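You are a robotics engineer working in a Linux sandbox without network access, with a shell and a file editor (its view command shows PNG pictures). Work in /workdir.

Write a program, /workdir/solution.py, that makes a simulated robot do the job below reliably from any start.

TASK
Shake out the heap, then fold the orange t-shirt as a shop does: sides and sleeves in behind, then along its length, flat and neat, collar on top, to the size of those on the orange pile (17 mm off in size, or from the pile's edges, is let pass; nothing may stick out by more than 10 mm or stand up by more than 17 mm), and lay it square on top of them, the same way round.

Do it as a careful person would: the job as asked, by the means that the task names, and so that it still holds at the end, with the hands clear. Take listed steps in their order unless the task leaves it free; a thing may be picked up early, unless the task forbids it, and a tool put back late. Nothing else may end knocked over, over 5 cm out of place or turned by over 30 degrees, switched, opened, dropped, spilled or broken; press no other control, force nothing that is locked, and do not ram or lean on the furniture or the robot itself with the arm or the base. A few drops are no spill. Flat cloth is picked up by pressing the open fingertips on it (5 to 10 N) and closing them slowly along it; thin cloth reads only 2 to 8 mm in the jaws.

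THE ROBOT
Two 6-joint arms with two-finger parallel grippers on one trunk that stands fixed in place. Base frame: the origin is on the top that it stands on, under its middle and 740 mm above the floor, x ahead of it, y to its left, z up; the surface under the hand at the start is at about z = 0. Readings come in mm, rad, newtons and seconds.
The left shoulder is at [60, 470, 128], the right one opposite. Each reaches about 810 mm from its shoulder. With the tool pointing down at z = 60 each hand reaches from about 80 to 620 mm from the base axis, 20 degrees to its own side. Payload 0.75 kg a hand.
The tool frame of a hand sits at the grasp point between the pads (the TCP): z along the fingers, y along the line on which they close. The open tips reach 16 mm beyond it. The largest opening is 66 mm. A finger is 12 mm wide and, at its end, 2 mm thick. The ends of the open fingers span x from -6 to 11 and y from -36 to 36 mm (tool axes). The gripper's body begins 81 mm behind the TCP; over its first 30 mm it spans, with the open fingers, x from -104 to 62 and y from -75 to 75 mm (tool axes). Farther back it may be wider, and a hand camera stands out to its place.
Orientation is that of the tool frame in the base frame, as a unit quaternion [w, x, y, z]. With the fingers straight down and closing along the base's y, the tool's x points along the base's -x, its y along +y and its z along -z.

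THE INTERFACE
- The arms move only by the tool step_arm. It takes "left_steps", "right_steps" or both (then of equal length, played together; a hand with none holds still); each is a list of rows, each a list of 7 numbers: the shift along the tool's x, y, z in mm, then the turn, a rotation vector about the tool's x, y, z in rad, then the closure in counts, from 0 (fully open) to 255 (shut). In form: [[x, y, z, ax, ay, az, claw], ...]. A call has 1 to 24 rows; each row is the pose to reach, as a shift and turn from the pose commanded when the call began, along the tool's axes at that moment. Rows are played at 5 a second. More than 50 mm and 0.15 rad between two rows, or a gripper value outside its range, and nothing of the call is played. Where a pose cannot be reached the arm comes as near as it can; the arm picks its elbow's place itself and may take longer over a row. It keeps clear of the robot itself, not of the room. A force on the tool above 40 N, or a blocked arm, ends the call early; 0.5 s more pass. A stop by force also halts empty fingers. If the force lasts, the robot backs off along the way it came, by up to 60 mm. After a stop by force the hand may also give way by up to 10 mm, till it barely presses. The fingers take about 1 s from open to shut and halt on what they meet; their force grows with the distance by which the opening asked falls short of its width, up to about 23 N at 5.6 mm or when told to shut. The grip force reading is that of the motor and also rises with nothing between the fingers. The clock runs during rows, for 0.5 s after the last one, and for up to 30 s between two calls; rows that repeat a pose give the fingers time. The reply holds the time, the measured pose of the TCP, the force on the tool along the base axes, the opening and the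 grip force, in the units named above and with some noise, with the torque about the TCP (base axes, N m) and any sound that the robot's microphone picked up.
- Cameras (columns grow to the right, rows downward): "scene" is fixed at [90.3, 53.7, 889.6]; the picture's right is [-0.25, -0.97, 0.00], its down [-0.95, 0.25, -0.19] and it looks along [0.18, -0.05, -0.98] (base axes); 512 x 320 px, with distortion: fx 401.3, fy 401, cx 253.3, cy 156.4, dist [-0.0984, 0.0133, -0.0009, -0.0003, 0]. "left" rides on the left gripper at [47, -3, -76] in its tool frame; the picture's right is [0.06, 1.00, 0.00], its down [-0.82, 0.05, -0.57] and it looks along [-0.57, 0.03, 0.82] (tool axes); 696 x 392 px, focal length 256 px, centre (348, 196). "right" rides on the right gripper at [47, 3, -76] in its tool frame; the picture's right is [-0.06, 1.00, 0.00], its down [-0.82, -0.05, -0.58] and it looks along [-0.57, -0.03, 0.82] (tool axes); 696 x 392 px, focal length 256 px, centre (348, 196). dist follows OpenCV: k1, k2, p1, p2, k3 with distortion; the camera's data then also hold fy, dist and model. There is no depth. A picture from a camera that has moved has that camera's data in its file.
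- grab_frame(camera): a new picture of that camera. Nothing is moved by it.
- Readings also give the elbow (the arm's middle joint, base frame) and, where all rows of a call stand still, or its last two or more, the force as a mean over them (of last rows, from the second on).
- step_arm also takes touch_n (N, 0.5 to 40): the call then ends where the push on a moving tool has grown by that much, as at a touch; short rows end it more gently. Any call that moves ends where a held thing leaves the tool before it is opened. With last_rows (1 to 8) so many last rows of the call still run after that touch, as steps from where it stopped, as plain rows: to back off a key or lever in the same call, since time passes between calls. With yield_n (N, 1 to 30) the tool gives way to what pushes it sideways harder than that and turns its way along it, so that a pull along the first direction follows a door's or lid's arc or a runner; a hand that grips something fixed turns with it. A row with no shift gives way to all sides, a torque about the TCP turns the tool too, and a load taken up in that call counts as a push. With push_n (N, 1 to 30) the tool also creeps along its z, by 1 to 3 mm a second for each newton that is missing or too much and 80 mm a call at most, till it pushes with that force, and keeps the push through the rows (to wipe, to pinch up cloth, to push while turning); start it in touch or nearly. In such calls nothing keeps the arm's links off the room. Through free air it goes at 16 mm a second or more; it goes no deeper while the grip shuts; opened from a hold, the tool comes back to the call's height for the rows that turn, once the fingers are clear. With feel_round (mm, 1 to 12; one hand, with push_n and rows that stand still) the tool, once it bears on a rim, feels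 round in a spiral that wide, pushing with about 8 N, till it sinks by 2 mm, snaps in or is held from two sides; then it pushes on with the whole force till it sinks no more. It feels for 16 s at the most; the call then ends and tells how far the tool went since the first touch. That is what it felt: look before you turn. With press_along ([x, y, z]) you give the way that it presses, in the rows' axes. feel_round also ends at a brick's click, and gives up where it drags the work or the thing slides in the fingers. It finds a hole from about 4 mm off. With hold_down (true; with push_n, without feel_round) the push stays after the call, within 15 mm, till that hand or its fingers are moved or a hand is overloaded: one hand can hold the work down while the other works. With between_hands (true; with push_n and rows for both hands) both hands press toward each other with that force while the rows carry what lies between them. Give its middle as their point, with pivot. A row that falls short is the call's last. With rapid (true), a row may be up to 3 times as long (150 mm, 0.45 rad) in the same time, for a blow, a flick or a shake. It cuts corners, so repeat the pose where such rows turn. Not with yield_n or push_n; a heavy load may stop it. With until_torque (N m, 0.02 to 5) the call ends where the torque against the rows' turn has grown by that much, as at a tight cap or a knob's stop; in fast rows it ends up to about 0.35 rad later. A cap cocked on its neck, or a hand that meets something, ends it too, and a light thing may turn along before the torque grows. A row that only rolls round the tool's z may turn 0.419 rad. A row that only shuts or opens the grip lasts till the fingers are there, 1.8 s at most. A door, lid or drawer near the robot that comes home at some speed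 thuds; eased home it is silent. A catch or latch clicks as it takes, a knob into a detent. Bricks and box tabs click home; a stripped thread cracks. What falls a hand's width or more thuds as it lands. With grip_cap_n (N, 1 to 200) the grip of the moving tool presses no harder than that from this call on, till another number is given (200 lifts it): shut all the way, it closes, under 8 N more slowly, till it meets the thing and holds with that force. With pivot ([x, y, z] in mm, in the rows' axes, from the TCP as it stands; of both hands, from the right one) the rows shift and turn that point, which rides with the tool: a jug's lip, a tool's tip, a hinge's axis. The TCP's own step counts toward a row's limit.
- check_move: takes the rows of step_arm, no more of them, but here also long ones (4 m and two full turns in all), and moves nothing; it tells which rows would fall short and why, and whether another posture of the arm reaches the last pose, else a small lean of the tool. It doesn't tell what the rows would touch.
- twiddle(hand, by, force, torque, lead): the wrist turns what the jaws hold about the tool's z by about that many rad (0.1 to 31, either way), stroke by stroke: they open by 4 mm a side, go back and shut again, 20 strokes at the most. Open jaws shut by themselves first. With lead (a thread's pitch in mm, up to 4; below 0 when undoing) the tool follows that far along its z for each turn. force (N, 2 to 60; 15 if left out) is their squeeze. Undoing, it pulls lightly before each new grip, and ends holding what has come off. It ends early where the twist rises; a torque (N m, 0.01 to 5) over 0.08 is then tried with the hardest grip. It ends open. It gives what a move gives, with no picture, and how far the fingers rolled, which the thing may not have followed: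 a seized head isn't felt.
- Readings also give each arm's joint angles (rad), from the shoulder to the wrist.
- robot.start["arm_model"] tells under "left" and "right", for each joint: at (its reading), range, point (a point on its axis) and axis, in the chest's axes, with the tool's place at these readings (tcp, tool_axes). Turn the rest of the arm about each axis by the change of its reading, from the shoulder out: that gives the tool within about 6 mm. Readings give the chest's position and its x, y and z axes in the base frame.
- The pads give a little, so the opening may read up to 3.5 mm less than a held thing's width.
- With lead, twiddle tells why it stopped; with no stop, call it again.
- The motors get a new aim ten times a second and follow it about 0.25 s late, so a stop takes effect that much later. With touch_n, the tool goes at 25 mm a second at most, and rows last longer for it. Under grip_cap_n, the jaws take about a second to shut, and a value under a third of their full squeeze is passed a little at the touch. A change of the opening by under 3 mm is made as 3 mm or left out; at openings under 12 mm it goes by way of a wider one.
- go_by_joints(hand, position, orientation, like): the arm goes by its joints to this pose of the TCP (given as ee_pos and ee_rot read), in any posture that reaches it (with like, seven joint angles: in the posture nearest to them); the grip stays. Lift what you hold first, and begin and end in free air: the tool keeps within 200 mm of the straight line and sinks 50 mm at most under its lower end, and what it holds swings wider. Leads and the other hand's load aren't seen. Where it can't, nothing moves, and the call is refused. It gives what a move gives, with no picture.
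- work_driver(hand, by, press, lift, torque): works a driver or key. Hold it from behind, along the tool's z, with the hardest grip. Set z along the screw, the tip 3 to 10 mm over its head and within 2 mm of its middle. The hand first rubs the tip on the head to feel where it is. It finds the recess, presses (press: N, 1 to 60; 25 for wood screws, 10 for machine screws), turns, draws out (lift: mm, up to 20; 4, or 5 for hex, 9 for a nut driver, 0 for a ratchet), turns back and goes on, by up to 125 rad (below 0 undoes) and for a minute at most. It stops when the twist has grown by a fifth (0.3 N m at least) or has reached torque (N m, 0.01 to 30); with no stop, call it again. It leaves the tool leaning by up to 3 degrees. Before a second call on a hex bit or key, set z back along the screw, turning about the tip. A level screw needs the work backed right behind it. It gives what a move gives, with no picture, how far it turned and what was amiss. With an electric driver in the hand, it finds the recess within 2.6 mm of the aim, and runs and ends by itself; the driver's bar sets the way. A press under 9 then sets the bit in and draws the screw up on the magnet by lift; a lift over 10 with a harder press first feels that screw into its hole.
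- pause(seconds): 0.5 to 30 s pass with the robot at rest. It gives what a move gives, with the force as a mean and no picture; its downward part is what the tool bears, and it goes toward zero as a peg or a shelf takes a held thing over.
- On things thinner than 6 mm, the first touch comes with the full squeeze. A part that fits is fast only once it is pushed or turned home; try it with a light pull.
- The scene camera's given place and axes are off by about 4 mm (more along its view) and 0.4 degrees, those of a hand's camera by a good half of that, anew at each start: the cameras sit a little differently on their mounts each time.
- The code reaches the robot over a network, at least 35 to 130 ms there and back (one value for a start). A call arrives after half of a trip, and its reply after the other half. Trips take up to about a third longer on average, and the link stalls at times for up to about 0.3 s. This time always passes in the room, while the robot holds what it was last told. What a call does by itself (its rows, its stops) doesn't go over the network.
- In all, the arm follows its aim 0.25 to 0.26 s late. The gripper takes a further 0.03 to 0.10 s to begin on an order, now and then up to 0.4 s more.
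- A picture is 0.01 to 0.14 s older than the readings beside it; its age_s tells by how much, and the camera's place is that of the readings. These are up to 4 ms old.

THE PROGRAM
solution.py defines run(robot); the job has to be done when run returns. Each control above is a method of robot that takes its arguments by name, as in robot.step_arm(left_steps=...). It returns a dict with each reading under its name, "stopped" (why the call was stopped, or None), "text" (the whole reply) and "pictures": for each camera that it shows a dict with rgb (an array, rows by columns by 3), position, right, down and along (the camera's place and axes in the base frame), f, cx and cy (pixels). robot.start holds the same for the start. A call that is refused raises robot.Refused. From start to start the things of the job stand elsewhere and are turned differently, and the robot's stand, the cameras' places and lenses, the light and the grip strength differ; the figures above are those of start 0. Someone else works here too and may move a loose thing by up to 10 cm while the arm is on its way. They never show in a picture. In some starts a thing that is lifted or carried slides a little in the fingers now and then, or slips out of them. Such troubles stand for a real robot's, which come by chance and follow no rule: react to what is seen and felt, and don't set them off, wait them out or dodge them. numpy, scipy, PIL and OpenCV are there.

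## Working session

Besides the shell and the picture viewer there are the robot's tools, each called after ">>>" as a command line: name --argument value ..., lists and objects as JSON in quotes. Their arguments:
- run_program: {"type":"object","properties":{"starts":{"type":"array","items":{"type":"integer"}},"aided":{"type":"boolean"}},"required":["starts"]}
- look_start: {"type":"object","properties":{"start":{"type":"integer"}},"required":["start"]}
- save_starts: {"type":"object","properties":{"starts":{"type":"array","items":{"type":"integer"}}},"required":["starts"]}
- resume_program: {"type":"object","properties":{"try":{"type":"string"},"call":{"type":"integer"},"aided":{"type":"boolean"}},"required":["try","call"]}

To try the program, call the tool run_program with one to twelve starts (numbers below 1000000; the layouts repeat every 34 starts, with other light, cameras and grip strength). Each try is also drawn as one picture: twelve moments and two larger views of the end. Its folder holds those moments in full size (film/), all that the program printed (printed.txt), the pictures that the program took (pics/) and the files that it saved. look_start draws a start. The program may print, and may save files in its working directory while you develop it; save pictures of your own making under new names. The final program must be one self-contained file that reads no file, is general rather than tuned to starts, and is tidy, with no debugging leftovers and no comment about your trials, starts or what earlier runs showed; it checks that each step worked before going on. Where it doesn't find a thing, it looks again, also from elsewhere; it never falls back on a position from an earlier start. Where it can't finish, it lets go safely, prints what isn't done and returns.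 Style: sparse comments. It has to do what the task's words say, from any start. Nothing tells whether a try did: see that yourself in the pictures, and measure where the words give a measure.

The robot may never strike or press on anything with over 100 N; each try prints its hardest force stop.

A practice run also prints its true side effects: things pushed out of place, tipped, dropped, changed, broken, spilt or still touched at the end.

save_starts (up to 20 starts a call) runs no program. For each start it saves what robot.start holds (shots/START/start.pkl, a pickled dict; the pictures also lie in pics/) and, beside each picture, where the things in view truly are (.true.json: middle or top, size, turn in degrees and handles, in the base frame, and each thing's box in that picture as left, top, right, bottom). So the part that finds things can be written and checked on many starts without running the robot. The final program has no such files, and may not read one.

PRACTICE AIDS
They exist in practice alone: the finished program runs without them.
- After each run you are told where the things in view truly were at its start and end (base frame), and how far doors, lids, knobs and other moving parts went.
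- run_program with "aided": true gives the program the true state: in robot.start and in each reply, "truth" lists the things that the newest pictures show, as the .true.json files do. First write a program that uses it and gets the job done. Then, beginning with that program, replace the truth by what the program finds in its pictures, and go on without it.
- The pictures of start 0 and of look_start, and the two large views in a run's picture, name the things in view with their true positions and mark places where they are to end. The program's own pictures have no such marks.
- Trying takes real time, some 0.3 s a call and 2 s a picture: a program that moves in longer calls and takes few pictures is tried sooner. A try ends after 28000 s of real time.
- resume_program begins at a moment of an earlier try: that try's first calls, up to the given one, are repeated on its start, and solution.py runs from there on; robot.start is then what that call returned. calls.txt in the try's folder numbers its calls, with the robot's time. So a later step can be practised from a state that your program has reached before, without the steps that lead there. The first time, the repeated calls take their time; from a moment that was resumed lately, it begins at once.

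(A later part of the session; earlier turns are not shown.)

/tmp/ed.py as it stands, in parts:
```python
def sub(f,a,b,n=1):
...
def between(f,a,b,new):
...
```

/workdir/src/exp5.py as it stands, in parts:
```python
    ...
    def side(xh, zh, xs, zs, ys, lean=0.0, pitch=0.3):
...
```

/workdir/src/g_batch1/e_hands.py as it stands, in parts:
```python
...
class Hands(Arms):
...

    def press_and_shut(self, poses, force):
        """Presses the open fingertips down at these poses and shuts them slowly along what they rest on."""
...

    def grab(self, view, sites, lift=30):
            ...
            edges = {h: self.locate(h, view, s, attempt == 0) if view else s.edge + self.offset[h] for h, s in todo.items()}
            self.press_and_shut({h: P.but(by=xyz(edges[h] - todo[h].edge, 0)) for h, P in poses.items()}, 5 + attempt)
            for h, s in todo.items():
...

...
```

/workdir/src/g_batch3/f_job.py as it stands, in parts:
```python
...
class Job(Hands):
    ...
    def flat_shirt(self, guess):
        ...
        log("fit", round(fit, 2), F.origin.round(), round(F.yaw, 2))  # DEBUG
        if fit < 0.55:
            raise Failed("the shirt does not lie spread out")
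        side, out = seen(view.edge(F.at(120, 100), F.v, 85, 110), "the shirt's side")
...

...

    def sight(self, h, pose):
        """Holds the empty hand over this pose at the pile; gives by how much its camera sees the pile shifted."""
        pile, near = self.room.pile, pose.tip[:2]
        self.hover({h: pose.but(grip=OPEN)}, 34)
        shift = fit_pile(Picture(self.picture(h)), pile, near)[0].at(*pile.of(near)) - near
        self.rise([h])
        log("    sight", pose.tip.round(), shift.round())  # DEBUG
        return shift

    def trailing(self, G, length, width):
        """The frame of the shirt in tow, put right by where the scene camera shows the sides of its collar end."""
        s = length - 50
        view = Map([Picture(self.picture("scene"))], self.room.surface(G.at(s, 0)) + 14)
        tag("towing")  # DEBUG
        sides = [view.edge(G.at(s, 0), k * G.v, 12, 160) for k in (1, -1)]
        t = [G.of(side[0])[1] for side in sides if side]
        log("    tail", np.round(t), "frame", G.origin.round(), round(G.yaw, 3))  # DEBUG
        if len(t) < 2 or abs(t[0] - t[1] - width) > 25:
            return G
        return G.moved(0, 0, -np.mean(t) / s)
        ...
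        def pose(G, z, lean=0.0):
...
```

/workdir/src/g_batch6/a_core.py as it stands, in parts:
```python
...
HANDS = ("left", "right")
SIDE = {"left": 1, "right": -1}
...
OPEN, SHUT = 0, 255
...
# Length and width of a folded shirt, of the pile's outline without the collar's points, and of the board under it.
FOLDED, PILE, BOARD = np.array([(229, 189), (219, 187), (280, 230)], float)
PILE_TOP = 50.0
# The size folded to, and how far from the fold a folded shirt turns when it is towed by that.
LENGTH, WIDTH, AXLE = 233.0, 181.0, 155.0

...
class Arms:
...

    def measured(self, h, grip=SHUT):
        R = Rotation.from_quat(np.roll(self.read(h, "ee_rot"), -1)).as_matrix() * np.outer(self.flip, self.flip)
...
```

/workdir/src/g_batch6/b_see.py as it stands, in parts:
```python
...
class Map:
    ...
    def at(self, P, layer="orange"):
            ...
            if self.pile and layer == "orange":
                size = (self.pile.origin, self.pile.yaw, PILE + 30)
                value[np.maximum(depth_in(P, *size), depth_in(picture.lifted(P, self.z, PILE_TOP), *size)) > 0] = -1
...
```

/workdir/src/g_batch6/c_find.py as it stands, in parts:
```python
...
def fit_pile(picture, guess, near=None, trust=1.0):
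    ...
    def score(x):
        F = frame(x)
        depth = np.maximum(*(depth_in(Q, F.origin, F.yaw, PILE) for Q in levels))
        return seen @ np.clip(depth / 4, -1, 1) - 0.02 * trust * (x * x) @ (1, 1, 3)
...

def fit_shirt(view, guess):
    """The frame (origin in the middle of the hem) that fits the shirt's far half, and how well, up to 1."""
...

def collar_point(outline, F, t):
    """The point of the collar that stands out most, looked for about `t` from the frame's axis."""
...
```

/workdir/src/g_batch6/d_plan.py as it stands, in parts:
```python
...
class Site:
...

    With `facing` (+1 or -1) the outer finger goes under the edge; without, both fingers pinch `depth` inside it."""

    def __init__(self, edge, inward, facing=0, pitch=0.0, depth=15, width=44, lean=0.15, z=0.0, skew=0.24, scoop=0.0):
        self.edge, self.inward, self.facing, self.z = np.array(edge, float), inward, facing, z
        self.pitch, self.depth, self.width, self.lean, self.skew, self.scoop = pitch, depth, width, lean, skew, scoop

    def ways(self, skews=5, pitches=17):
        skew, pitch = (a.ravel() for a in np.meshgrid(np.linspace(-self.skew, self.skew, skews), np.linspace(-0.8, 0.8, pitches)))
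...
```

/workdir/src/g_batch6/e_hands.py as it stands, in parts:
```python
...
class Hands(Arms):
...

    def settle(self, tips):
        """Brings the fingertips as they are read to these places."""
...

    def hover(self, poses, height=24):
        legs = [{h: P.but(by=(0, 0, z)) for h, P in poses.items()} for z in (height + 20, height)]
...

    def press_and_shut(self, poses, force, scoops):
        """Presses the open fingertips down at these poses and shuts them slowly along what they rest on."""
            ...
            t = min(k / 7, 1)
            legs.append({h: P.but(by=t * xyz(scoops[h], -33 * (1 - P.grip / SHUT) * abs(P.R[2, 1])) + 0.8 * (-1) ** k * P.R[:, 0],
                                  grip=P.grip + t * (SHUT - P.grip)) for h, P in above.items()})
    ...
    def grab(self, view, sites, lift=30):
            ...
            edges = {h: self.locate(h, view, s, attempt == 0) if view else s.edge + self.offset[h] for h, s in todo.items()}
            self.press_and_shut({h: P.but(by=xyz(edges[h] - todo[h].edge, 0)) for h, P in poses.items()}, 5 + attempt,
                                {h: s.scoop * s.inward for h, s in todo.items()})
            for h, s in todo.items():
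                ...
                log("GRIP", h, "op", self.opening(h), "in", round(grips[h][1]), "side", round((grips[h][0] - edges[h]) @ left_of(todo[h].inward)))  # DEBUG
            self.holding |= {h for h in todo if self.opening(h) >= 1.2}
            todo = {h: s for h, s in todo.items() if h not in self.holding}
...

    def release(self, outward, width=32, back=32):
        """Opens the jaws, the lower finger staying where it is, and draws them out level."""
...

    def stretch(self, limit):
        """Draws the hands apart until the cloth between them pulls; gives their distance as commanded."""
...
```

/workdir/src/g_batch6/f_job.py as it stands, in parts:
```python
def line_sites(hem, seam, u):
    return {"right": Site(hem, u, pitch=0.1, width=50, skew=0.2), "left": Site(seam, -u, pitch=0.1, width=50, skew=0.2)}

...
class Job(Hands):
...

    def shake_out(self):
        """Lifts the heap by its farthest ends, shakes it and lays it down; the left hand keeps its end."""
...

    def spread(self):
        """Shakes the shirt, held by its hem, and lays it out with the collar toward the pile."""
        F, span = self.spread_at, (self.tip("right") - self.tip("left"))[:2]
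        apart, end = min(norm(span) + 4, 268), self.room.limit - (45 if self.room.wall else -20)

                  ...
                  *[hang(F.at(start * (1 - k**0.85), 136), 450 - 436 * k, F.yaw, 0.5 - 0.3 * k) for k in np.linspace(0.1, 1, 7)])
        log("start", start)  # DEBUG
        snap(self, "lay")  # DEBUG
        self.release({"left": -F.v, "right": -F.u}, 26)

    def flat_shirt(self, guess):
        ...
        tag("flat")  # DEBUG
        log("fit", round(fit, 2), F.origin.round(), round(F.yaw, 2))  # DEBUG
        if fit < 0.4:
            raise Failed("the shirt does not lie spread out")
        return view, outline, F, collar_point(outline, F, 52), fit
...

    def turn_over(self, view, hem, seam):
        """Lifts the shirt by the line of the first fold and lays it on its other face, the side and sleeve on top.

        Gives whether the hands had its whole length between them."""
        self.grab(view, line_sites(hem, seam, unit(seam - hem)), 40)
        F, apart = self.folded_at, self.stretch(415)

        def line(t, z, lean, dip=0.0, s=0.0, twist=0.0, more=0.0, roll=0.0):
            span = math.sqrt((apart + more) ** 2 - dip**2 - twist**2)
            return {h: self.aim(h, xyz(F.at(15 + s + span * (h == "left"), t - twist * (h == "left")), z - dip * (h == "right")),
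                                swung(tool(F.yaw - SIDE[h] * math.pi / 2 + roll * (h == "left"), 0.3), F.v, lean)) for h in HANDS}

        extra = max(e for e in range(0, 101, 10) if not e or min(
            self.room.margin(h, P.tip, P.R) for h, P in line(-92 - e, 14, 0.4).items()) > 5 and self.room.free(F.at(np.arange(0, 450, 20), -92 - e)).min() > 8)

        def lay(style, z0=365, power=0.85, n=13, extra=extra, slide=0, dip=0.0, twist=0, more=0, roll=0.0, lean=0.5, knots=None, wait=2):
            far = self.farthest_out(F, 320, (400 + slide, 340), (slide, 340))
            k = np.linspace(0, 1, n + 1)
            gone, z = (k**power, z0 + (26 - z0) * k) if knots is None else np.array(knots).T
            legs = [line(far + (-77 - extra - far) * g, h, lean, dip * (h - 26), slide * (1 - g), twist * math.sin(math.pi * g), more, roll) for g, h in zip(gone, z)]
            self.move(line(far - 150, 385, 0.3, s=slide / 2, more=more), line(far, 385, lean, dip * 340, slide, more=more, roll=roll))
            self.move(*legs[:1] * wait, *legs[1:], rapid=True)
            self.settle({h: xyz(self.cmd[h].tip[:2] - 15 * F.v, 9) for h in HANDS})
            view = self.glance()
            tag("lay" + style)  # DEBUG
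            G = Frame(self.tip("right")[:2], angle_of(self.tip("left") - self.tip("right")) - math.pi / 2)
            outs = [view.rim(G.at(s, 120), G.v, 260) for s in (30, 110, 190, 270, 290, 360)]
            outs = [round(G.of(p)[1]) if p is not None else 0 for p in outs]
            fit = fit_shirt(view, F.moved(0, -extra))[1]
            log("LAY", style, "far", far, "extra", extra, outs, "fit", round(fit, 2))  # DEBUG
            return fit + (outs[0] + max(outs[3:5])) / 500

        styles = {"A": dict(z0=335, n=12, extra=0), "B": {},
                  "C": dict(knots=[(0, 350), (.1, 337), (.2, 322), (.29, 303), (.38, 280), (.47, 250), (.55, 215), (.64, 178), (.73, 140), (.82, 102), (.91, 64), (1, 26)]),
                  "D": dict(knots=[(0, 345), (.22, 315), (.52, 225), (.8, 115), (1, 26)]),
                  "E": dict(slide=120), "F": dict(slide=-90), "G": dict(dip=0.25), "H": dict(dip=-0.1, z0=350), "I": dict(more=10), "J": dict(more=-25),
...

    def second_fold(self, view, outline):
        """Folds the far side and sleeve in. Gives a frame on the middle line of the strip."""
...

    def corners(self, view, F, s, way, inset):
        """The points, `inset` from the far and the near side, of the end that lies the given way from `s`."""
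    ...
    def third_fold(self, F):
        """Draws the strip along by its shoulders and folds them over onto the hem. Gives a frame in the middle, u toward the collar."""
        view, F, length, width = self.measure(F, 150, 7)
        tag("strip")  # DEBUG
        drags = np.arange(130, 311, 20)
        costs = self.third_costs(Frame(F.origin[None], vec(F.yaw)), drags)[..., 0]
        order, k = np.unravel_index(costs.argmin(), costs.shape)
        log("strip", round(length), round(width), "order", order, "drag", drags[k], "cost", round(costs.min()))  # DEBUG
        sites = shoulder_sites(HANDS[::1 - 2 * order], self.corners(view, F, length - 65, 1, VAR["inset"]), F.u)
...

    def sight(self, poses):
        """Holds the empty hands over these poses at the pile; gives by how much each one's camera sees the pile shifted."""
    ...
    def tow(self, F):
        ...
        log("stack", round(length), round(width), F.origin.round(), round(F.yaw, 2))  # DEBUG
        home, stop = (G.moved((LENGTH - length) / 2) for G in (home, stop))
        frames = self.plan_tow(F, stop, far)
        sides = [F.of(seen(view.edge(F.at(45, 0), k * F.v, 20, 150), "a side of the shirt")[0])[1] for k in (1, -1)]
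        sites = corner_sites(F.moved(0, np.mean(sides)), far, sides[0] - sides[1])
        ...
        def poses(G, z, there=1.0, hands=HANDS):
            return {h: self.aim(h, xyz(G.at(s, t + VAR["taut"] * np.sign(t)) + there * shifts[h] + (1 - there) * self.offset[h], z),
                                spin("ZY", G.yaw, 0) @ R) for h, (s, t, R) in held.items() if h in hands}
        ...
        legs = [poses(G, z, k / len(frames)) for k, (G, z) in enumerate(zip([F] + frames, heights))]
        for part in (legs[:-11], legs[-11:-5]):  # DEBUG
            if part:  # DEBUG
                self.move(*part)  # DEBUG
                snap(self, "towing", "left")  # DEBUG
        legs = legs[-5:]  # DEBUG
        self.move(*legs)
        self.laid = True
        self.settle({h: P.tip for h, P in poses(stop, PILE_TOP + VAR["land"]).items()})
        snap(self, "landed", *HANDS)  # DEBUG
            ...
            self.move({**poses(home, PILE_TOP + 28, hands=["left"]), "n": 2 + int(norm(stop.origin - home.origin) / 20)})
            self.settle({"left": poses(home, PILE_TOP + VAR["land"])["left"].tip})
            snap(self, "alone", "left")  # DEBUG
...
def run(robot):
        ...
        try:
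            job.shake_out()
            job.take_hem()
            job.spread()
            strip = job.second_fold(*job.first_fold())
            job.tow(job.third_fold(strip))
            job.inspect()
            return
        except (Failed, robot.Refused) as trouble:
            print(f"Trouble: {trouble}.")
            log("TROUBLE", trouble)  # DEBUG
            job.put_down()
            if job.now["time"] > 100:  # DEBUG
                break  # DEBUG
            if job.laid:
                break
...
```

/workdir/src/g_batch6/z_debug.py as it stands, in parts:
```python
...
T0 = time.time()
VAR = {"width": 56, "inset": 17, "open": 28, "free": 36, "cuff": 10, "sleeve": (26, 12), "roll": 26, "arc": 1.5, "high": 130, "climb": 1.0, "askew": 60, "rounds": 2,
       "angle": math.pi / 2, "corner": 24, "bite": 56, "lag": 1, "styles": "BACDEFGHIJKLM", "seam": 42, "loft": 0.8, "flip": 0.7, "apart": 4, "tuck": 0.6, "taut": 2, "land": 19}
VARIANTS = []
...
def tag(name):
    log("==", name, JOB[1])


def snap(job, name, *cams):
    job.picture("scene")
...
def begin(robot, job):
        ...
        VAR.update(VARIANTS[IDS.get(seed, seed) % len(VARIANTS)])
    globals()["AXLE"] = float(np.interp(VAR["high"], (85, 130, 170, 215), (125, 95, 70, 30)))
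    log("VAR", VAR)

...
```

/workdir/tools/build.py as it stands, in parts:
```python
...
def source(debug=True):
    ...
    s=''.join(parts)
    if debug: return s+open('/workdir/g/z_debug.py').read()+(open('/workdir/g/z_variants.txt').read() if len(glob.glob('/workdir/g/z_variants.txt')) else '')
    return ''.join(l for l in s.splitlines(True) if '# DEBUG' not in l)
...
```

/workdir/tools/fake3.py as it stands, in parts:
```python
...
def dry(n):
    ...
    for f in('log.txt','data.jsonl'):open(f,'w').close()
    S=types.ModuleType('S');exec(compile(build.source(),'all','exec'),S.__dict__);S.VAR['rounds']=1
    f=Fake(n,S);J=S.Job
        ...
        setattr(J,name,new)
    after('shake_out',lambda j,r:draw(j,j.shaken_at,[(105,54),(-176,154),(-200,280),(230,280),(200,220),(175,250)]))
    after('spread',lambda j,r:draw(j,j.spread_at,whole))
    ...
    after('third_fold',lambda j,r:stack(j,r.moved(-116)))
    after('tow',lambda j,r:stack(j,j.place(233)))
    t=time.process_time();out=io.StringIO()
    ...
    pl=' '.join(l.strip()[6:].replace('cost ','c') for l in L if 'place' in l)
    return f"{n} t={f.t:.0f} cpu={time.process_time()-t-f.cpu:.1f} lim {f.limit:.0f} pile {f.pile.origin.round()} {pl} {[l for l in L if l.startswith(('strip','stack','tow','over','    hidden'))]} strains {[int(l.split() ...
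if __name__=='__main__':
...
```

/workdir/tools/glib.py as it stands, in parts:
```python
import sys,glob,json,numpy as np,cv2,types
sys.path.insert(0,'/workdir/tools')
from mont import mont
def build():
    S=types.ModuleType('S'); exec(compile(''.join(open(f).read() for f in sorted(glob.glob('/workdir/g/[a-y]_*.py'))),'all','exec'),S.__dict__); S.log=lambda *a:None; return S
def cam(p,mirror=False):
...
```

```bash
cd /workdir; grep -v truth runs/027_start510/log.txt | sed 's/ r=[0-9]*//' | cut -c1-170 | head -48; cat > /tmp/e1.py <<'E'
import sys; sys.path.insert(0,'/workdir/tools')
from ed import sub,between
A,B,C,D,E_,F,Z=['/workdir/g/'+n for n in('a_core.py','b_see.py','c_find.py','d_plan.py','e_hands.py','f_job.py','z_debug.py')]
sub(A,'(229, 189), (219, 187), (280, 230)','(229, 189), (212, 178), (280, 230)')
sub(A,'LENGTH, WIDTH, AXLE = 233.0, 181.0, 155.0','LENGTH, WIDTH, AXLE = 226.0, 182.0, 160.0')
sub(B,'(self.pile.origin, self.pile.yaw, PILE + 30)','(self.pile.origin, self.pile.yaw, PILE + 38)')
sub(C,'''        depth = np.maximum(*(depth_in(Q, F.origin, F.yaw, PILE) for Q in levels))''','''        depth = np.maximum(*(depth_in(Q, F.origin, F.yaw, PILE - 36) for Q in levels)) + 18''')
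between(C,'def fit_shirt','def collar_point','''def fit_line(view, line, weights, guesses, pivot):
    """The frame, near one of the guesses, in which this piece of outline (cloth to its right) fits best; and how well, up to 1."""
    marks, signs = [], []
    for a, b, weight in zip(line, line[1:], weights):
        along = a + np.arange(0, 1, 6 / norm(b - a))[:, None] * (b - a)
        for off in (-26, -14, -5, 5, 14, 26):
            marks.append(along + off * left_of(unit(b - a)))
            signs.append(np.full(len(along), -weight * np.sign(off)))
    marks, signs = np.concatenate(marks) - pivot, np.concatenate(signs)

    def score(x):
        return view.at(Frame(x[:2], x[2] / 200).at(*marks.T)) @ signs / abs(signs).sum()

    starts = sorted((xyz(G.at(*pivot), 200 * G.yaw) for G in guesses), key=score)
    x, fit = max((climb(score, x, (10, 10, 10), 4) for x in starts[-4:]), key=lambda o: o[1])
    return Frame(x[:2], x[2] / 200).moved(*-pivot), fit


def fit_shirt(view, guess):
    """The frame (origin in the middle of the hem) that fits the shirt's far half, and how well."""
    pivot, shifts = vec(200, 120), range(-100, 101, 25)
    guesses = [guess.moved(*pivot + (s, t), turn).moved(*-pivot) for s, t, turn in itertools.product(shifts, shifts, np.linspace(-0.6, 0.6, 9))]
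    return fit_line(view, np.array([(0, 0), HEM, ARMPIT, CUFF_LOW, CUFF, SEAM, COLLAR]), (0.7, 1, 0.3, 0.3, 0.5, 1), guesses, pivot)


def find_hem(view, outline):
    """A frame in the middle of the hem, v pointing into the shirt; None unless the hem lies free with both its corners."""
    hull = cv2.approxPolyDP(cv2.convexHull(outline.astype(np.float32)), 4, True)[:, 0].astype(float)
    guesses = [Frame((a + b) / 2, angle_of(a - b)) for a, b in itertools.permutations(hull, 2) if 250 < norm(a - b) < 345]
    if not guesses:
        return None
    F, fit = fit_line(view, np.array([(60, -150), (0, -152), (0, 152), (60, 150)], float), (2, 1, 2), guesses, vec(0, 0))
    log("hem fit", round(fit, 2), F.origin.round(), round(F.yaw, 2))  # DEBUG
    return F.moved(0, 0, math.pi / 2) if fit > 0.74 else None


''')
E
python3 /tmp/e1.py; cat > /tmp/t1.py <<'E'
import sys; sys.path.insert(0,'/workdir/tools')
import glib,numpy as np,re
S=glib.build();out=[];S.log=lambda *a:out.append(a)
for d in glib.runs('027_*,026_*,024_*'):
    L=open(d+'/log.txt').read();p=[float(x) for x in re.findall(r'-?\d+\.?\d*',re.search('pile hand.*',L).group(0))]
    pile=S.Frame(p[3:5],p[5]) if p[6]>.5 else S.Frame(p[:2],p[2]);s=d.split('start')[-1]
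    for t,f,_ in glib.tags(d):
        if t not in('heap','dropped','flat','strip','stack'): continue
        v=S.Map([S.Picture(glib.cam(f,glib.mirrored(d)))],4,0,pile);o=v.outline(S.vec(280,-80),480)
        if o is None: continue
        out.clear();S.find_hem(v,o)
        s+=f" {t[:2]}:{out[0][1] if out else '-'}"
        if t=='flat' and d.find('027_')>0: s+='(%.2f %dk)'%(S.fit_shirt(v,S.Frame((270,-340),0))[1],S.cv2.contourArea(o.astype('float32'))/1000)
    print(s)
E
OMP_NUM_THREADS=1 python3 /tmp/t1.py
```

```text
VAR {'width': 56, 'inset': 17, 'open': 28, 'free': 36, 'cuff': 10, 'sleeve': (26, 12), 'roll': 26, 'arc': 1.5, 'high': 130, 'climb': 1.0, 'askew': 60, 'rounds': 2, 'angle
[t=3.8] 15r  | l [300,530,250] e[4,0,-3] op 66.0 F[7,1,4] | r [300,-530,250] e[4,-2,-3] op 66.0 F[6,-2,3]
    strain 5
[t=8.2] 17r  | l [68,234,362] e[3,0,-2] op 66.0 F[5,-5,5]
collar lines [0.026, 0.0087]
[t=12.1] 15r  | l [300,530,250] e[2,2,-3] op 66.0 F[7,2,5]
pile hand [105. 255.] 0.038 scene [102. 248.] 0.094 0.97
room 648.0 True mirrored True
    place [ 215. -150.] 0.3 cost 0
    place [ 252. -340.] -0.1 cost 10
    place [ 406. -282.] 0.44 cost 49
== heap 4
    strain 0
[t=20.6] 21r  | l [387,6,24] e[3,-1,9] op 44.4 F[2,-2,3] | r [210,-109,24] e[2,2,7] op 43.7 F[0,2,3]
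    align left [ 1. 12.] rim None
    align right [-2.  6.] rim 1.4
[t=25.1] 17r ['push_n'] | l [387,21,13] e[-3,-2,-12] op 4.3 F[-4,5,4] | r [205,-106,13] e[5,6,-8] op 3.6 F[0,-2,10]
[t=26.1] 2r  | l [382,16,70] e[0,4,-18] op 4.1 F[-2,0,-5] | r [210,-103,70] e[-2,-6,-13] op 3.6 F[0,-1,-4]
GRIP left op 4.1 in 19 side -3
GRIP right op 3.6 in 20 side 2
[t=30.3] 17r  | l [235,133,410] e[2,-1,-4] op 4.1 F[0,-3,-3] | r [371,-307,410] e[-4,-3,1] op 3.6 F[-9,0,-10]
[t=31.9] 5r ['rapid'] | l [235,133,410] e[-1,7,5] op 4.1 F[-3,5,-9] | r [371,-307,410] e[-4,-5,-1] op 3.6 F[-9,0,-10]
[t=35.0] 12r  | l [384,143,160] e[-4,5,6] op 4.1 F[-7,4,-3] | r [520,-296,160] e[-4,-2,0] op 3.6 F[-11,-2,-3]
[t=36.3] 1r  | l [383,146,163] e[0,4,3] op 66.0 F[-4,2,-2] | r [521,-299,163] e[-4,0,-1] op 65.8 F[-12,0,-3]
[t=39.5] 12r  | l [300,530,250] e[5,3,-2] op 66.0 F[5,1,0] | r [300,-530,250] e[3,-2,-4] op 65.8 F[7,-2,4]
== dropped 5
hem [[241.0, -6.0], [307.0, -258.0]] 260
    strain 0
[t=45.6] 24r  | l [254,9,113] e[3,6,7] op 44.4 F[-4,11,-3] | r [317,-249,113] e[1,-1,7] op 44.2 F[1,1,3]
[t=46.8] 3r  | l [254,9,27] e[4,1,13] op 44.4 F[2,-2,2] | r [317,-249,27] e[1,1,7] op 44.2 F[1,1,3]
    align left [ 0. 14.] rim 0.2
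    align right [-3.  5.] rim 0.0
[t=51.3] 17r ['push_n'] | l [248,9,13] e[7,1,-12] op 4.1 F[0,-1,10] | r [314,-252,13] e[4,4,-10] op 2.2 F[-1,0,11]
[t=52.8] 2r  | l [251,9,40] e[-1,7,-16] op 2.2 F[0,-1,-5] | r [316,-251,40] e[-7,-4,-8] op 2.2 F[-1,0,-5]
GRIP left op 2.2 in 13 side -2
GRIP right op 2.2 in 15 side 1
[t=57.0] 15r  | l [166,74,505] e[-3,7,4] op 2.2 F[1,0,2] | r [422,-5,505] e[-6,-3,1] op 2.2 F[-8,-9,-10]
[t=60.3] 10r ['rapid'] | l [166,74,505] e[-1,7,3] op 2.2 F[1,8,-13] | r [422,-5,505] e[-4,-6,1] op 2.2 F[-7,-9,-11]
[t=65.9] 24r  | l [131,-223,123] e[0,3,4] op 2.2 F[0,2,1] | r [398,-250,123] e[-3,1,-6] op 1.9 F[7,5,0]
[t=67.5] 5r  | l [131,-274,14] e[2,5,1] op 2.2 F[0,14,3] | r [387,-354,14] e[-1,4,7] op 1.9 F[2,1,4]
start 480
== lay 6
[t=69.6] 5r  | l [95,-276,29] e[5,4,-17] op 26.2 F[0,-8,-2] | r [384,-386,24] e[-2,2,-4] op 26.2 F[7,3,-3]
[t=70.9] 3r  | l [93,-236,119] e[3,2,-23] op 26.2 F[1,-17,-1] | r [384,-386,114] e[-6,-1,-11] op 26.2 F[1,0,-6]
[t=76.7] 24r  | l [375,462,230] e[4,1,-5] op 65.5 F[8,0,3] | r [317,-514,230] e[-2,-1,-9] op 66.0 F[0,1,-5]
[t=77.9] 3r  | l [300,530,250] e[4,3,-2] op 65.5 F[6,2,4] | r [300,-530,250] e[-2,-1,-9] op 66.0 F[1,0,-4]
== flat 7
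fit 0.87 [ 259. -358.] -0.09
204 he:0.38 dr:0.81 fl:0.92 fl:0.78 fl:0.68 fl:0.65 st:0.75 st:0.32
205 he:- dr:0.81 fl:0.83 fl:0.87
206 he:- dr:0.81 fl:0.8 fl:0.75 fl:0.72
208 he:- dr:0.83 fl:0.78 fl:0.74
209 he:- dr:0.82 fl:0.84
211 he:- dr:0.82 fl:0.83 fl:0.7 fl:0.74
212 he:- dr:0.86 fl:0.72 fl:0.77
214 he:- dr:0.83 fl:0.91 he:0.91 dr:0.64 fl:0.6
216 he:- dr:0.81 fl:0.78 fl:0.72 fl:0.72 fl:0.62 fl:0.71 st:0.69 st:0.43
221 he:- dr:0.83 fl:0.94 fl:0.77
229 he:- dr:0.84 fl:0.72 fl:0.74
232 he:- dr:0.8 fl:0.83 fl:0.8 fl:0.75
476 he:- dr:0.82 fl:0.69 fl:0.64 fl:0.67 st:0.71 st:0.31
477 he:- dr:0.82 he:0.79
478 he:- dr:0.82 fl:0.6 fl:0.71 fl:0.67 fl:0.7 st:0.54 st:0.31
480 he:- dr:0.83 fl:0.7 fl:0.7 fl:0.74 fl:0.74 st:0.71 st:0.36
481 he:- dr:0.82 fl:0.81 fl:0.64 fl:0.64 fl:0.63 fl:0.64 st:0.73 st:0.43
483 he:- dr:0.74 fl:0.82 fl:0.83 fl:0.78 fl:0.71 fl:0.65 st:0.66 st:0.34
484 he:- dr:0.83 fl:0.7 fl:0.76 fl:0.68
488 he:- dr:0.81 fl:0.85 fl:0.84 fl:0.7 fl:0.66 st:0.69 st:0.29
498 he:- dr:0.81 fl:0.79 fl:0.88 fl:0.81 fl:0.84 fl:0.74 st:0.74 st:0.45
501 he:- dr:0.85 fl:0.65 fl:0.61 st:0.74 st:0.33
502 he:- dr:0.83 fl:0.88 fl:0.64 fl:0.65 fl:0.69 st:0.53 st:0.34
504 he:- dr:0.8 fl:0.64 fl:0.88 fl:0.74 fl:0.71 fl:0.8
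510 he:- dr:0.87 fl:0.81(0.87 136k) fl:0.61(0.94 107k) fl:0.7(0.82 106k)
511 he:- dr:0.77 fl:0.78(0.81 134k) fl:0.64(0.84 109k) fl:0.63(0.88 110k)
514 he:- dr:0.85 fl:0.74(0.85 134k) fl:0.66(0.89 108k) fl:0.71(0.87 108k)
517 he:- dr:0.83 fl:0.71(0.78 123k) fl:0.73(0.75 100k) fl:0.75(0.69 89k)
```

```bash
cd /workdir; cat > /tmp/e2.py <<'E'
import sys; sys.path.insert(0,'/workdir/tools')
from ed import sub,between
A,B,C,D,E_,F,Z=['/workdir/g/'+n for n in('a_core.py','b_see.py','c_find.py','d_plan.py','e_hands.py','f_job.py','z_debug.py')]
between(C,'def fit_line','def collar_point','''def fit_shirt(view, guess):
    """The frame (origin in the middle of the hem) that fits the shirt's far half, and how well, up to 1."""
    line = np.array([(0, 0), HEM, ARMPIT, CUFF_LOW, CUFF, SEAM, COLLAR])
    marks, signs = [], []
    for a, b, weight in zip(line, line[1:], (0.7, 1, 0.3, 0.3, 0.5, 1)):
        along = a + np.arange(0, 1, 6 / norm(b - a))[:, None] * (b - a)
        for off in (-26, -14, -5, 5, 14, 26):
            marks.append(along + off * left_of(unit(b - a)))
            signs.append(np.full(len(along), -weight * np.sign(off)))
    marks, signs = np.concatenate(marks), np.concatenate(signs)
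    middle = guess.at(200, 120)

    def frame(x):
        return Frame(middle + x[:2] + turned(guess.origin - middle, x[2] / 200), guess.yaw + x[2] / 200)

    def score(x):
        return view.at(frame(x).at(*marks.T)) @ signs / abs(signs).sum()

    starts = sorted(itertools.product(range(-100, 101, 25), range(-100, 101, 25), range(-120, 121, 30)), key=lambda x: -score(vec(*x)))
    x, fit = max((climb(score, x, (10, 10, 10), 4) for x in starts[:4]), key=lambda o: o[1])
    return frame(x), fit


def find_hem(view, outline):
    """The two corners of the hem and the way from it into the shirt; None unless it lies free."""
    hull, found = cv2.approxPolyDP(cv2.convexHull(outline.astype(np.float32)), 3, True)[:, 0].astype(float), []
    for a, b in itertools.permutations(hull, 2):
        F = Frame((a + b) / 2, angle_of(b - a))
        if not 260 < norm(b - a) < 340 or F.of(outline)[0].min() < -40:
            continue
        hem = view.edge(F.at(45, 0), -F.u, 125, 80)
        sides = [view.edge(F.at(36, k * 110), k * F.v, 20, 80) for k in (-1, 1)]
        if hem and all(sides) and max(abs(side[1] @ hem[1]) for side in sides) < 0.5:
            corners = [meet(hem, side) for side in sides]
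            gaps = [norm(outline - p).min() for p in (*corners, *np.linspace(*corners, 7))]
            found.append((max(gaps) + abs(norm(corners[0] - corners[1]) - 2 * HEM[1]) / 2, corners, -hem[1]))
    flaw, corners, inward = min(found, key=lambda o: o[0], default=(99, None, None))
    log("hem flaw", round(flaw))  # DEBUG
    return (corners, inward) if flaw < 24 else None


''')
E
python3 /tmp/e2.py; sed -i "s/if t=='flat' and d.find.*/pass/" /tmp/t1.py; OMP_NUM_THREADS=1 python3 /tmp/t1.py
```

```text
204 he:99 dr:16 fl:7 fl:21 fl:35 fl:99 st:99 st:99
205 he:99 dr:15 fl:14 fl:10
206 he:99 dr:18 fl:20 fl:27 fl:27
208 he:99 dr:22 fl:30 fl:52
209 he:99 dr:13 fl:17
211 he:99 dr:12 fl:19 fl:33 fl:47
212 he:99 dr:15 fl:12 fl:19
214 he:99 dr:17 fl:6 he:7 dr:99 fl:99
216 he:99 dr:15 fl:12 fl:99 fl:99 fl:36 fl:43 st:99 st:99
221 he:99 dr:21 fl:6 fl:21
229 he:99 dr:23 fl:18 fl:33
232 he:99 dr:18 fl:21 fl:22 fl:19
476 he:99 dr:16 fl:99 fl:47 fl:47 st:99 st:99
477 he:99 dr:14 he:16
478 he:99 dr:20 fl:17 fl:26 fl:46 fl:30 st:99 st:99
480 he:99 dr:17 fl:24 fl:33 fl:47 fl:28 st:99 st:99
481 he:99 dr:13 fl:42 fl:34 fl:43 fl:53 fl:99 st:99 st:99
483 he:99 dr:35 fl:49 fl:16 fl:15 fl:18 fl:38 st:99 st:99
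484 he:99 dr:15 fl:99 fl:99 fl:53
488 he:99 dr:17 fl:27 fl:9 fl:99 fl:41 st:99 st:99
498 he:99 dr:17 fl:11 fl:6 fl:11 fl:22 fl:32 st:25 st:99
501 he:99 dr:11 fl:29 fl:99 st:99 st:99
502 he:99 dr:22 fl:11 fl:36 fl:39 fl:28 st:99 st:99
504 he:99 dr:12 fl:99 fl:10 fl:27 fl:26 fl:24
510 he:99 dr:11 fl:41 fl:71 fl:28
511 he:99 dr:22 fl:38 fl:47 fl:50
514 he:99 dr:12 fl:39 fl:99 fl:44
517 he:99 dr:10 fl:28 fl:30 fl:99
```

```bash
cd /workdir; cat > /tmp/e3.py <<'E'
import sys; sys.path.insert(0,'/workdir/tools')
from ed import sub,between
A,B,C,D,E_,F,Z=['/workdir/g/'+n for n in('a_core.py','b_see.py','c_find.py','d_plan.py','e_hands.py','f_job.py','z_debug.py')]
sub(C,'if flaw < 24 else','if flaw < 36 else')
sub(D,'''    With `facing` (+1 or -1) the outer finger goes under the edge; without, both fingers pinch `depth` inside it."""

    def __init__(self, edge, inward, facing=0, pitch=0.0, depth=15, width=44, lean=0.15, z=0.0, skew=0.24, scoop=0.0):
        self.edge, self.inward, self.facing, self.z = np.array(edge, float), inward, facing, z
        self.pitch, self.depth, self.width, self.lean, self.skew, self.scoop = pitch, depth, width, lean, skew, scoop
''','''    With `facing` (+1 or -1) the outer finger goes under the edge; without, both fingers pinch `depth` inside it.
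    A grip that reads less than `thick` has missed some layers."""

    def __init__(self, edge, inward, facing=0, pitch=0.0, depth=15, width=44, lean=0.15, z=0.0, skew=0.24, thick=1.2):
        self.edge, self.inward, self.facing, self.z = np.array(edge, float), inward, facing, z
        self.pitch, self.depth, self.width, self.lean, self.skew, self.thick = pitch, depth, width, lean, skew, thick
''')
between(E_,'    def settle','    def hover','''    def settle(self, tips, tries=1):
        """Brings the fingertips as they are read to these places."""
        for attempt in range(tries):
            if attempt and all(norm((p - self.tip(h))[:2]) < 4 for h, p in tips.items()):
                break
            poses = {h: self.aim(h, self.cmd[h].tip + np.clip(p - self.tip(h), -30, 30), self.cmd[h].R) for h, p in tips.items()}
            self.go({**self.room.apart(poses), "n": 2})

''')
sub(E_,'def press_and_shut(self, poses, force, scoops):','def press_and_shut(self, poses, force):')
sub(E_,'P.but(by=t * xyz(scoops[h], -33 * (1 - P.grip / SHUT) * abs(P.R[2, 1]))','P.but(by=t * vec(0, 0, -33 * (1 - P.grip / SHUT) * abs(P.R[2, 1]))')
sub(E_,''', 5 + attempt,
                                {h: s.scoop * s.inward for h, s in todo.items()})''',', 5 + attempt)')
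between(E_,'            self.holding |= {h for h in todo','    def release','''            self.holding |= {h for h, s in todo.items() if self.opening(h) >= (s.thick if attempt < 2 else 1.2)}
            todo = {h: s for h, s in todo.items() if h not in self.holding}
            if not todo:
                return grips
            for h, s in todo.items():
                s.width, s.depth, s.lean = min(s.width + 6, 64), s.depth + (12 if self.opening(h) >= 1.2 else 4), (0.3, 0.0, 0.0)[attempt]
            partly = [h for h in todo if self.opening(h) >= 1.2]
            if partly:
                self.move({h: self.cmd[h].but(by=(0, 0, 14 - lift)) for h in partly})
                self.release({h: -todo[h].inward for h in partly})
        raise Failed("the fingers did not get the cloth")

''')
s=open(E_).read();s=s[:s.index('    def stretch')]+'''    def span(self):
        return (self.tip("left") - self.tip("right")) * (1, 1, 0)

    def stretch(self, limit):
        """Draws the hands apart until they stay behind their aim as the cloth pulls; gives their distance."""
        apart, least = norm((self.cmd["left"].tip - self.cmd["right"].tip)[:2]), None
        while apart < limit - 1:
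            step = min(50, limit - apart)
            self.move({h: self.cmd[h].but(by=SIDE[h] * step / 2 * unit(self.span())) for h in HANDS})
            apart += step
            behind = apart - norm(self.span())
            log("    stretch", round(apart), round(behind))  # DEBUG
            least = min(behind, 18 if least is None else least)
            if behind > least + 20:
                return norm(self.span())
        return apart
'''
open(E_,'w').write(s)
sub(F,'Site(hem, u, pitch=0.1, width=50, skew=0.2)','Site(hem, u, pitch=0.1, depth=17, width=50, skew=0.2, thick=2.25)')
between(F,'    def shake_out','    def spread','''    def shake_out(self, view, ends):
        """Lifts the shirt by these two ends, shakes it and lays it down with what hung lowest toward the robot."""
        ends, sites = sorted(ends, key=lambda p: 0.2 * p[0] - p[1]), {}
        for h, p, q in zip(HANDS, ends, ends[::-1]):
            middle = corner(view, p)
            inward = unit(unit(middle - p) + unit(q - p))
            sites[h] = Site(middle - 18 * inward, inward, pitch=0.3, depth=18, skew=0.7)
        self.grab(view, sites, 70)
        F, apart = self.shaken_at, max(norm(self.span()) + 10, 190)

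        def pair(centre, z):
            return {h: self.aim(h, xyz(centre + SIDE[h] * apart / 2 * F.u, z), tool(F.yaw - 1.5 * SIDE[h], 0.6)) for h in HANDS}

        middle, top = np.mean(ends, 0), F.at(34, 103)
        forward = np.clip(200 - middle[0], 0, 150) * X
        self.move({h: self.aim(h, self.cmd[h].tip + xyz(forward, 60), self.cmd[h].R) for h in HANDS},
                  pair((middle + forward + top) / 2, 260), pair(top, 410))
        apart = self.stretch(460)
        self.shake((0, 0, -70), (0, 0, 0), (0, 0, -70))
        self.move(*[pair(F.at(0, t), z) for t, z in ((-15, 350), (-5, 315), (136, 216), (248, 160), (240, 90))])
        self.holding.clear()
        self.move({h: self.cmd[h].but(grip=OPEN, by=xyz(3 * SIDE[h] * F.u, 3)) for h in HANDS})
        self.rise(HANDS)

    def take_hem(self, view, corners, inward):
        corners = sorted(corners, key=lambda p: 0.6 * p[0] - p[1])
        across = unit(corners[0] - corners[1])
        self.grab(view, {h: Site(seen(view.rim(p - 22 * SIDE[h] * across + 30 * inward, -inward, 70), "a corner of the hem"),
                                 inward, np.sign(across @ left_of(inward))) for h, p in zip(HANDS, corners)}, 40)

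    def open_up(self):
        """Shakes the shirt out, by other ends each time, until its hem lies free; then spreads it out by that."""
        shaken = False
        for _ in range(8):
            view, outline = self.look(4 if shaken else 8)
            tag("dropped" if shaken else "heap")  # DEBUG
            hem = shaken and find_hem(view, outline)
            if hem:
                self.take_hem(view, *hem)
                return self.spread()
            lowest = outline[self.shaken_at.of(outline)[1].argmin()]
            self.shake_out(view, (lowest, outline[norm(outline - lowest).argmax()]) if shaken else farthest_ends(outline))
            shaken = True
        raise Failed("the shirt's hem does not come to lie free")

''')
sub(F,'''        F, span = self.spread_at, (self.tip("right") - self.tip("left"))[:2]
        apart, end = min(norm(span) + 4, 268), self.room.limit''','''        F, span = self.spread_at, -self.span()[:2]
        apart, end = min(norm(span) + VAR["hem"], 264 + VAR["hem"]), self.room.limit''')
sub(F,'''        log("start", start)  # DEBUG
        snap(self, "lay")  # DEBUG
''','')
sub(F,'''        if fit < 0.4:
            raise Failed("the shirt does not lie spread out")''','''        if fit < 0.55:
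            raise Failed("the shirt does not lie spread out")''')
sub(F,'log("fit", round(fit, 2), F.origin.round(), round(F.yaw, 2))','log("fit", round(fit, 2), F.origin.round(), round(F.yaw, 2), "area", round(cv2.contourArea(outline.astype(np.float32)) / 1000))')
between(F,'    def turn_over','    def second_fold','''    def turn_over(self, view, hem, seam):
        """Lifts the shirt by the line of the first fold and lays it on its other face, the side and sleeve on top."""
        self.grab(view, line_sites(hem, seam, unit(seam - hem)), 40)
        F, apart = self.folded_at, norm(self.span()) + VAR["line"]

        def line(t, z, lean):
            return {h: self.aim(h, xyz(F.at(15 + apart * (h == "left"), t), z), swung(tool(F.yaw - SIDE[h] * math.pi / 2, 0.3), F.v, lean)) for h in HANDS}

        far = self.farthest_out(F, 320, (400, 340), (0, 340))
        self.move(line(100, 385, 0.1))
        self.shake((0, 0, -70), (0, 0, 0), (0, 0, -70))
        self.move(line(far, 385, 0.5))
        self.move(*[line(far - (far + 77) * k**0.85, 350 - 324 * k, 0.5) for k in (0, *np.linspace(0, 1, 13))], rapid=True)
        self.settle({h: xyz(self.cmd[h].tip[:2] - 15 * F.v, 9) for h in HANDS})
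        self.release({h: SIDE[h] * F.u for h in HANDS}, 34)
        log("apart", round(apart))  # DEBUG

    def first_fold(self):
        """Turns the shirt over until it lies flat and face down with its near side folded in."""
        view, outline, F, collar, fit = self.flat_shirt(self.spread_at)
        face_up = neckline(view, collar, F) > 0.02
        log("neckline", round(neckline(view, collar, F), 4))  # DEBUG
        for _ in range(4):
            hem, seam = self.fold_line(view, outline, F, collar)
            log("line", np.round([F.of(p) for p in (hem, seam, collar)]).tolist(), "length", round(norm(hem - seam)))  # DEBUG
            self.turn_over(view, hem, seam)
            view, outline, F, collar, fit = self.flat_shirt(self.folded_at)
            # The sleeve folded in may hide the neckline, so what showed before the turn counts as well.
            face_up = not face_up or neckline(view, collar, F) > 0.04
            log("neckline", round(neckline(view, collar, F), 4))  # DEBUG
            if not face_up and fit > 0.72 and norm(hem - seam) > 385:
                return view, outline
        raise Failed("the shirt does not come to lie flat and face down")

''')
between(F,'    def measure','    def corners','''    def measure(self, F, half, z, lengths):
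        """Looks at the folded shirt round F. Gives its map, a frame in the middle of the end away from the collar, and its length."""
        view, outline = self.look(z)
        tag("strip" if half > 100 else "stack")  # DEBUG
        far, near = (seen(view.edge(F.origin, k * F.v, half, 150), "a side of the shirt") for k in (1, -1))
        middle = (far[0] + near[0]) / 2, unit(far[1] - near[1])
        end = seen(view.edge(middle[0], -left_of(middle[1]), 60, 300), "the end of the shirt")
        F = Frame(meet(end, middle), angle_of(middle[1]))
        (s, t), width = F.of(outline), (far[0] - near[0]) @ F.v
        log("size", round(s.max()), round(width), "stray", round(t.max() - width / 2), round(-t.min() - width / 2), F.origin.round(), round(F.yaw, 2))  # DEBUG
        if not lengths[0] < s.max() < lengths[1] or not 160 < width < 208 or abs(t).max() > width / 2 + 25:
            raise Failed("the shirt is not folded neatly")
        return view, F, s.max()

''')
sub(F,'''        view, F, length, width = self.measure(F, 150, 7)
        tag("strip")  # DEBUG
''','''        view, F, length = self.measure(F, 150, 7, (400, 465))
''')
sub(F,'log("strip", round(length), round(width), "order"','log("order"')
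between(F,'    def sight','        home, stop = (G.moved((LENGTH','''    def sight(self, h, pose):
        """Holds an empty hand in this pose over the pile; gives by how much its camera sees the pile shifted."""
        pile = self.room.pile
        self.hover({h: pose.but(grip=counts(44))}, 4)
        shift = fit_pile(Picture(self.picture(h)), pile, pose.tip[:2])[0].at(*pile.of(pose.tip[:2])) - pose.tip[:2]
        log("    sight", h, pose.tip.round(), shift.round())  # DEBUG
        self.rise([h])
        return shift

    def tow(self, F):
        """Takes the folded shirt by the two ends of its fold and draws it up onto the pile from the collar's end."""
        room = self.room
        self.find_pile(room.pile)
        room.top, home = PILE_TOP + 25, self.place(LENGTH)
        far = 1 if home.v[1] > 0 else -1
        stop = self.last_stop(home, far)
        shift = self.sight("left", room.best({"left": carrying(corner_sites(home, far), PILE_TOP + 20, 0.1, 0.9)["left"]}, via=())["left"])
        view, F, length = self.measure(F, 60, 12, (195, 260))
''')
sub(F,'''        frames = self.plan_tow(F, stop, far)
''','''        frames = self.plan_tow(F, stop, far)
''')
sub(F,'there * shifts[h] + (1 - there) * self.offset[h], z)','self.offset[h] + there * (shift - self.offset["left"]), z)')
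sub(F,'''        for part in (legs[:-11], legs[-11:-5]):  # DEBUG
            if part:  # DEBUG
                self.move(*part)  # DEBUG
                snap(self, "towing", "left")  # DEBUG
        legs = legs[-5:]  # DEBUG
''','''        for part in (legs[:-9], legs[-9:-4]):  # DEBUG
            if part:  # DEBUG
                self.move(*part)  # DEBUG
                snap(self, "towing")  # DEBUG
        legs = legs[-4:]  # DEBUG
''')
sub(F,'poses(stop, PILE_TOP + VAR["land"]).items()})','poses(stop, PILE_TOP + VAR["land"]).items()}, 3)')
sub(F,'poses(home, PILE_TOP + VAR["land"])["left"].tip})','poses(home, PILE_TOP + VAR["land"])["left"].tip}, 3)')
sub(F,'''            job.shake_out()
            job.take_hem()
            job.spread()
''','''            job.open_up()
''')
sub(F,'''            if job.now["time"] > 100:  # DEBUG
                break  # DEBUG
''','')
sub(F,'''            job.inspect()
            return
''','''            job.inspect()
            return
        except TimeoutError:  # DEBUG
            return  # DEBUG
''')
sub(Z,'''    log("==", name, JOB[1])
''','''    log("==", name, JOB[1])
    if name in ("heap", "dropped", "flat") and JOB[0].now["time"] > VAR["cap"]:
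        raise TimeoutError
''')
sub(Z,'''    globals()["AXLE"] = float(np.interp(VAR["high"], (85, 130, 170, 215), (125, 95, 70, 30)))
''','''    globals()["AXLE"] = VAR["axle"]
''')
sub(Z,'"rounds": 2,','"rounds": 4, "cap": 175, "axle": 160.0, "hem": 12, "line": 0,')
sub(Z,'"lag": 1, "styles": "BACDEFGHIJKLM", "seam": 42','"seam": 50')
K='/workdir/tools/fake3.py'
sub(K,"[(105,54),(-176,154),(-200,280),(230,280),(200,220),(175,250)]","[(150,54),(-155,54),(-155,200),(-230,280),(230,280),(150,200)]")
sub(K,"j.place(233)","j.place(226)");sub(K,"S.VAR['rounds']=1","S.VAR['rounds']=1;S.VAR['cap']=999")
sub(K,"l.startswith(('strip','stack',","l.startswith(('size','order',")
E
python3 /tmp/e3.py; python3 tools/build.py; nproc; time OMP_NUM_THREADS=1 python3 tools/fake3.py 0 1 2 4 7 8 22 24 | sed 's/\[ *[0-9. -]*\] [-0-9.]* c[0-9]* //g' | cut -c1-330
```

```text
2
0 t=238 cpu=15.1 lim 646 pile [  99. -257.] ['size 428 184 stray 0 1 [ 319. -317.] 0.23', 'order 0 drag 250 cost 26', 'size 231 181 stray 0 1 [222.  82.] -2.9', 'tow run 70 lead 80 via [150 -75] cost 80 strain 29', 'over [-11. -13. -11. -10.]'] strains [6, 0, 0, 0, 0, 4, 0, 6, 2, 29, 1, 6]
1 t=241 cpu=15.7 lim 562 pile [345. 298.] ['size 428 185 stray 1 1 [ 269. -318.] 0.1', 'order 0 drag 290 cost 26', 'size 231 182 stray 1 1 [223. 130.] -3.04', 'tow run 70 lead 140 via [-225 -150] cost 127 strain 302', 'over [-10. -11. -10.  -9.]'] strains [5, 0, 0, 0, 0, 5, 0, 5, 0, 302, 2, 7, 5]
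      stack: right -13 row 23 [[225.0, 339.0, 130.0]]
      stack: right -47 row 19 [[263.0, 357.0, 130.0]]
      stack: right -59 row 3 [[291.0, 360.0, 130.0]]
      towing: right -42 row 9 [[360.0, 284.0, 130.0]]
2 t=238 cpu=14.5 lim 598 pile [  20. -252.] ['size 429 185 stray 1 1 [ 319. -300.] 0.23', 'order 0 drag 230 cost 24', 'size 231 184 stray 1 1 [229.  82.] -2.91', 'tow run 120 lead 140 via [  75 -150] cost 60 strain 28', 'over [-10. -13. -10. -11.]'] strains [4, 0, 0, 0, 0, 2, 0, 4, 0, 28, 1, 4]
4 t=235 cpu=14.4 lim 550 pile [  -7. -217.] ['size 427 184 stray 1 1 [ 270. -330.] 0.1', 'order 0 drag 290 cost 25', 'size 230 182 stray 1 0 [221. 117.] -3.03', 'tow run 70 lead 140 via [75  0] cost 41 strain 10', 'over [-10. -11. -11. -10.]'] strains [4, 0, 0, 0, 0, 14, 0, 4, 0, 10, 1, 4]
7 t=244 cpu=16.7 lim 504 pile [315. 154.] ['size 427 185 stray 1 1 [ 319. -448.] 0.23', 'order 0 drag 270 cost 32', 'size 230 183 stray 0 0 [220. -28.] -2.91', 'tow run 70 lead 30 via [-225  150] cost 104 strain 24', 'over [-10. -12. -10.  -9.]'] strains [7, 14, 2, 0, 0, 10, 3, 7, 0, 24, 1, 7]
8 t=239 cpu=16.5 lim 548 pile [ -40. -235.] ['size 429 183 stray 2 1 [ 287. -317.] 0.24', 'order 0 drag 250 cost 31', 'size 230 183 stray 1 1 [188.  81.] -2.91', 'tow run 70 lead 140 via [75  0] cost 53 strain 21', 'over [-11. -14. -11. -11.]'] strains [2, 0, 0, 0, 0, 2, 4, 2, 0, 21, 3, 2]
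22 t=243 cpu=13.9 lim 554 pile [331. 136.] ['size 426 184 stray 2 1 [ 332. -448.] 0.23', 'order 0 drag 270 cost 39', 'size 229 182 stray 0 1 [233. -28.] -2.92', 'tow run 70 lead 80 via [-225   75] cost 123 strain 20', 'over [-10. -11. -10.  -9.]'] strains [7, 1, 2, 8, 0, 13, 5, 7, 0, 20, 1, 7]
24 t=257 cpu=13.6 lim 496 pile [ -96. -222.] ['size 429 185 stray 1 1 [  70. -313.] -0.23', 'order 1 drag 190 cost 40', 'size 231 183 stray 1 1 [149.  32.] 2.91', 'tow run 170 lead 30 via [75  0] cost 82 strain 10', 'over [-10. -13. -10. -10.]'] strains [1, 0, 2, 0, 2, 6, 5, 2, 0, 10, 35, 7, 18, 2]
      towing: right -26 row 6 [[-142.0, 90.0, 80.0]]
      towing: right -17 row 0 [[-142.0, 90.0, 75.0]]
      landed: right -10 row 4 [[-154.0, 53.0, 79.0]]
      landed: right -7 row 0 [[-154.0, 53.0, 97.0]]
real	2m30.984s
user	2m42.279s
sys	0m8.151s
```

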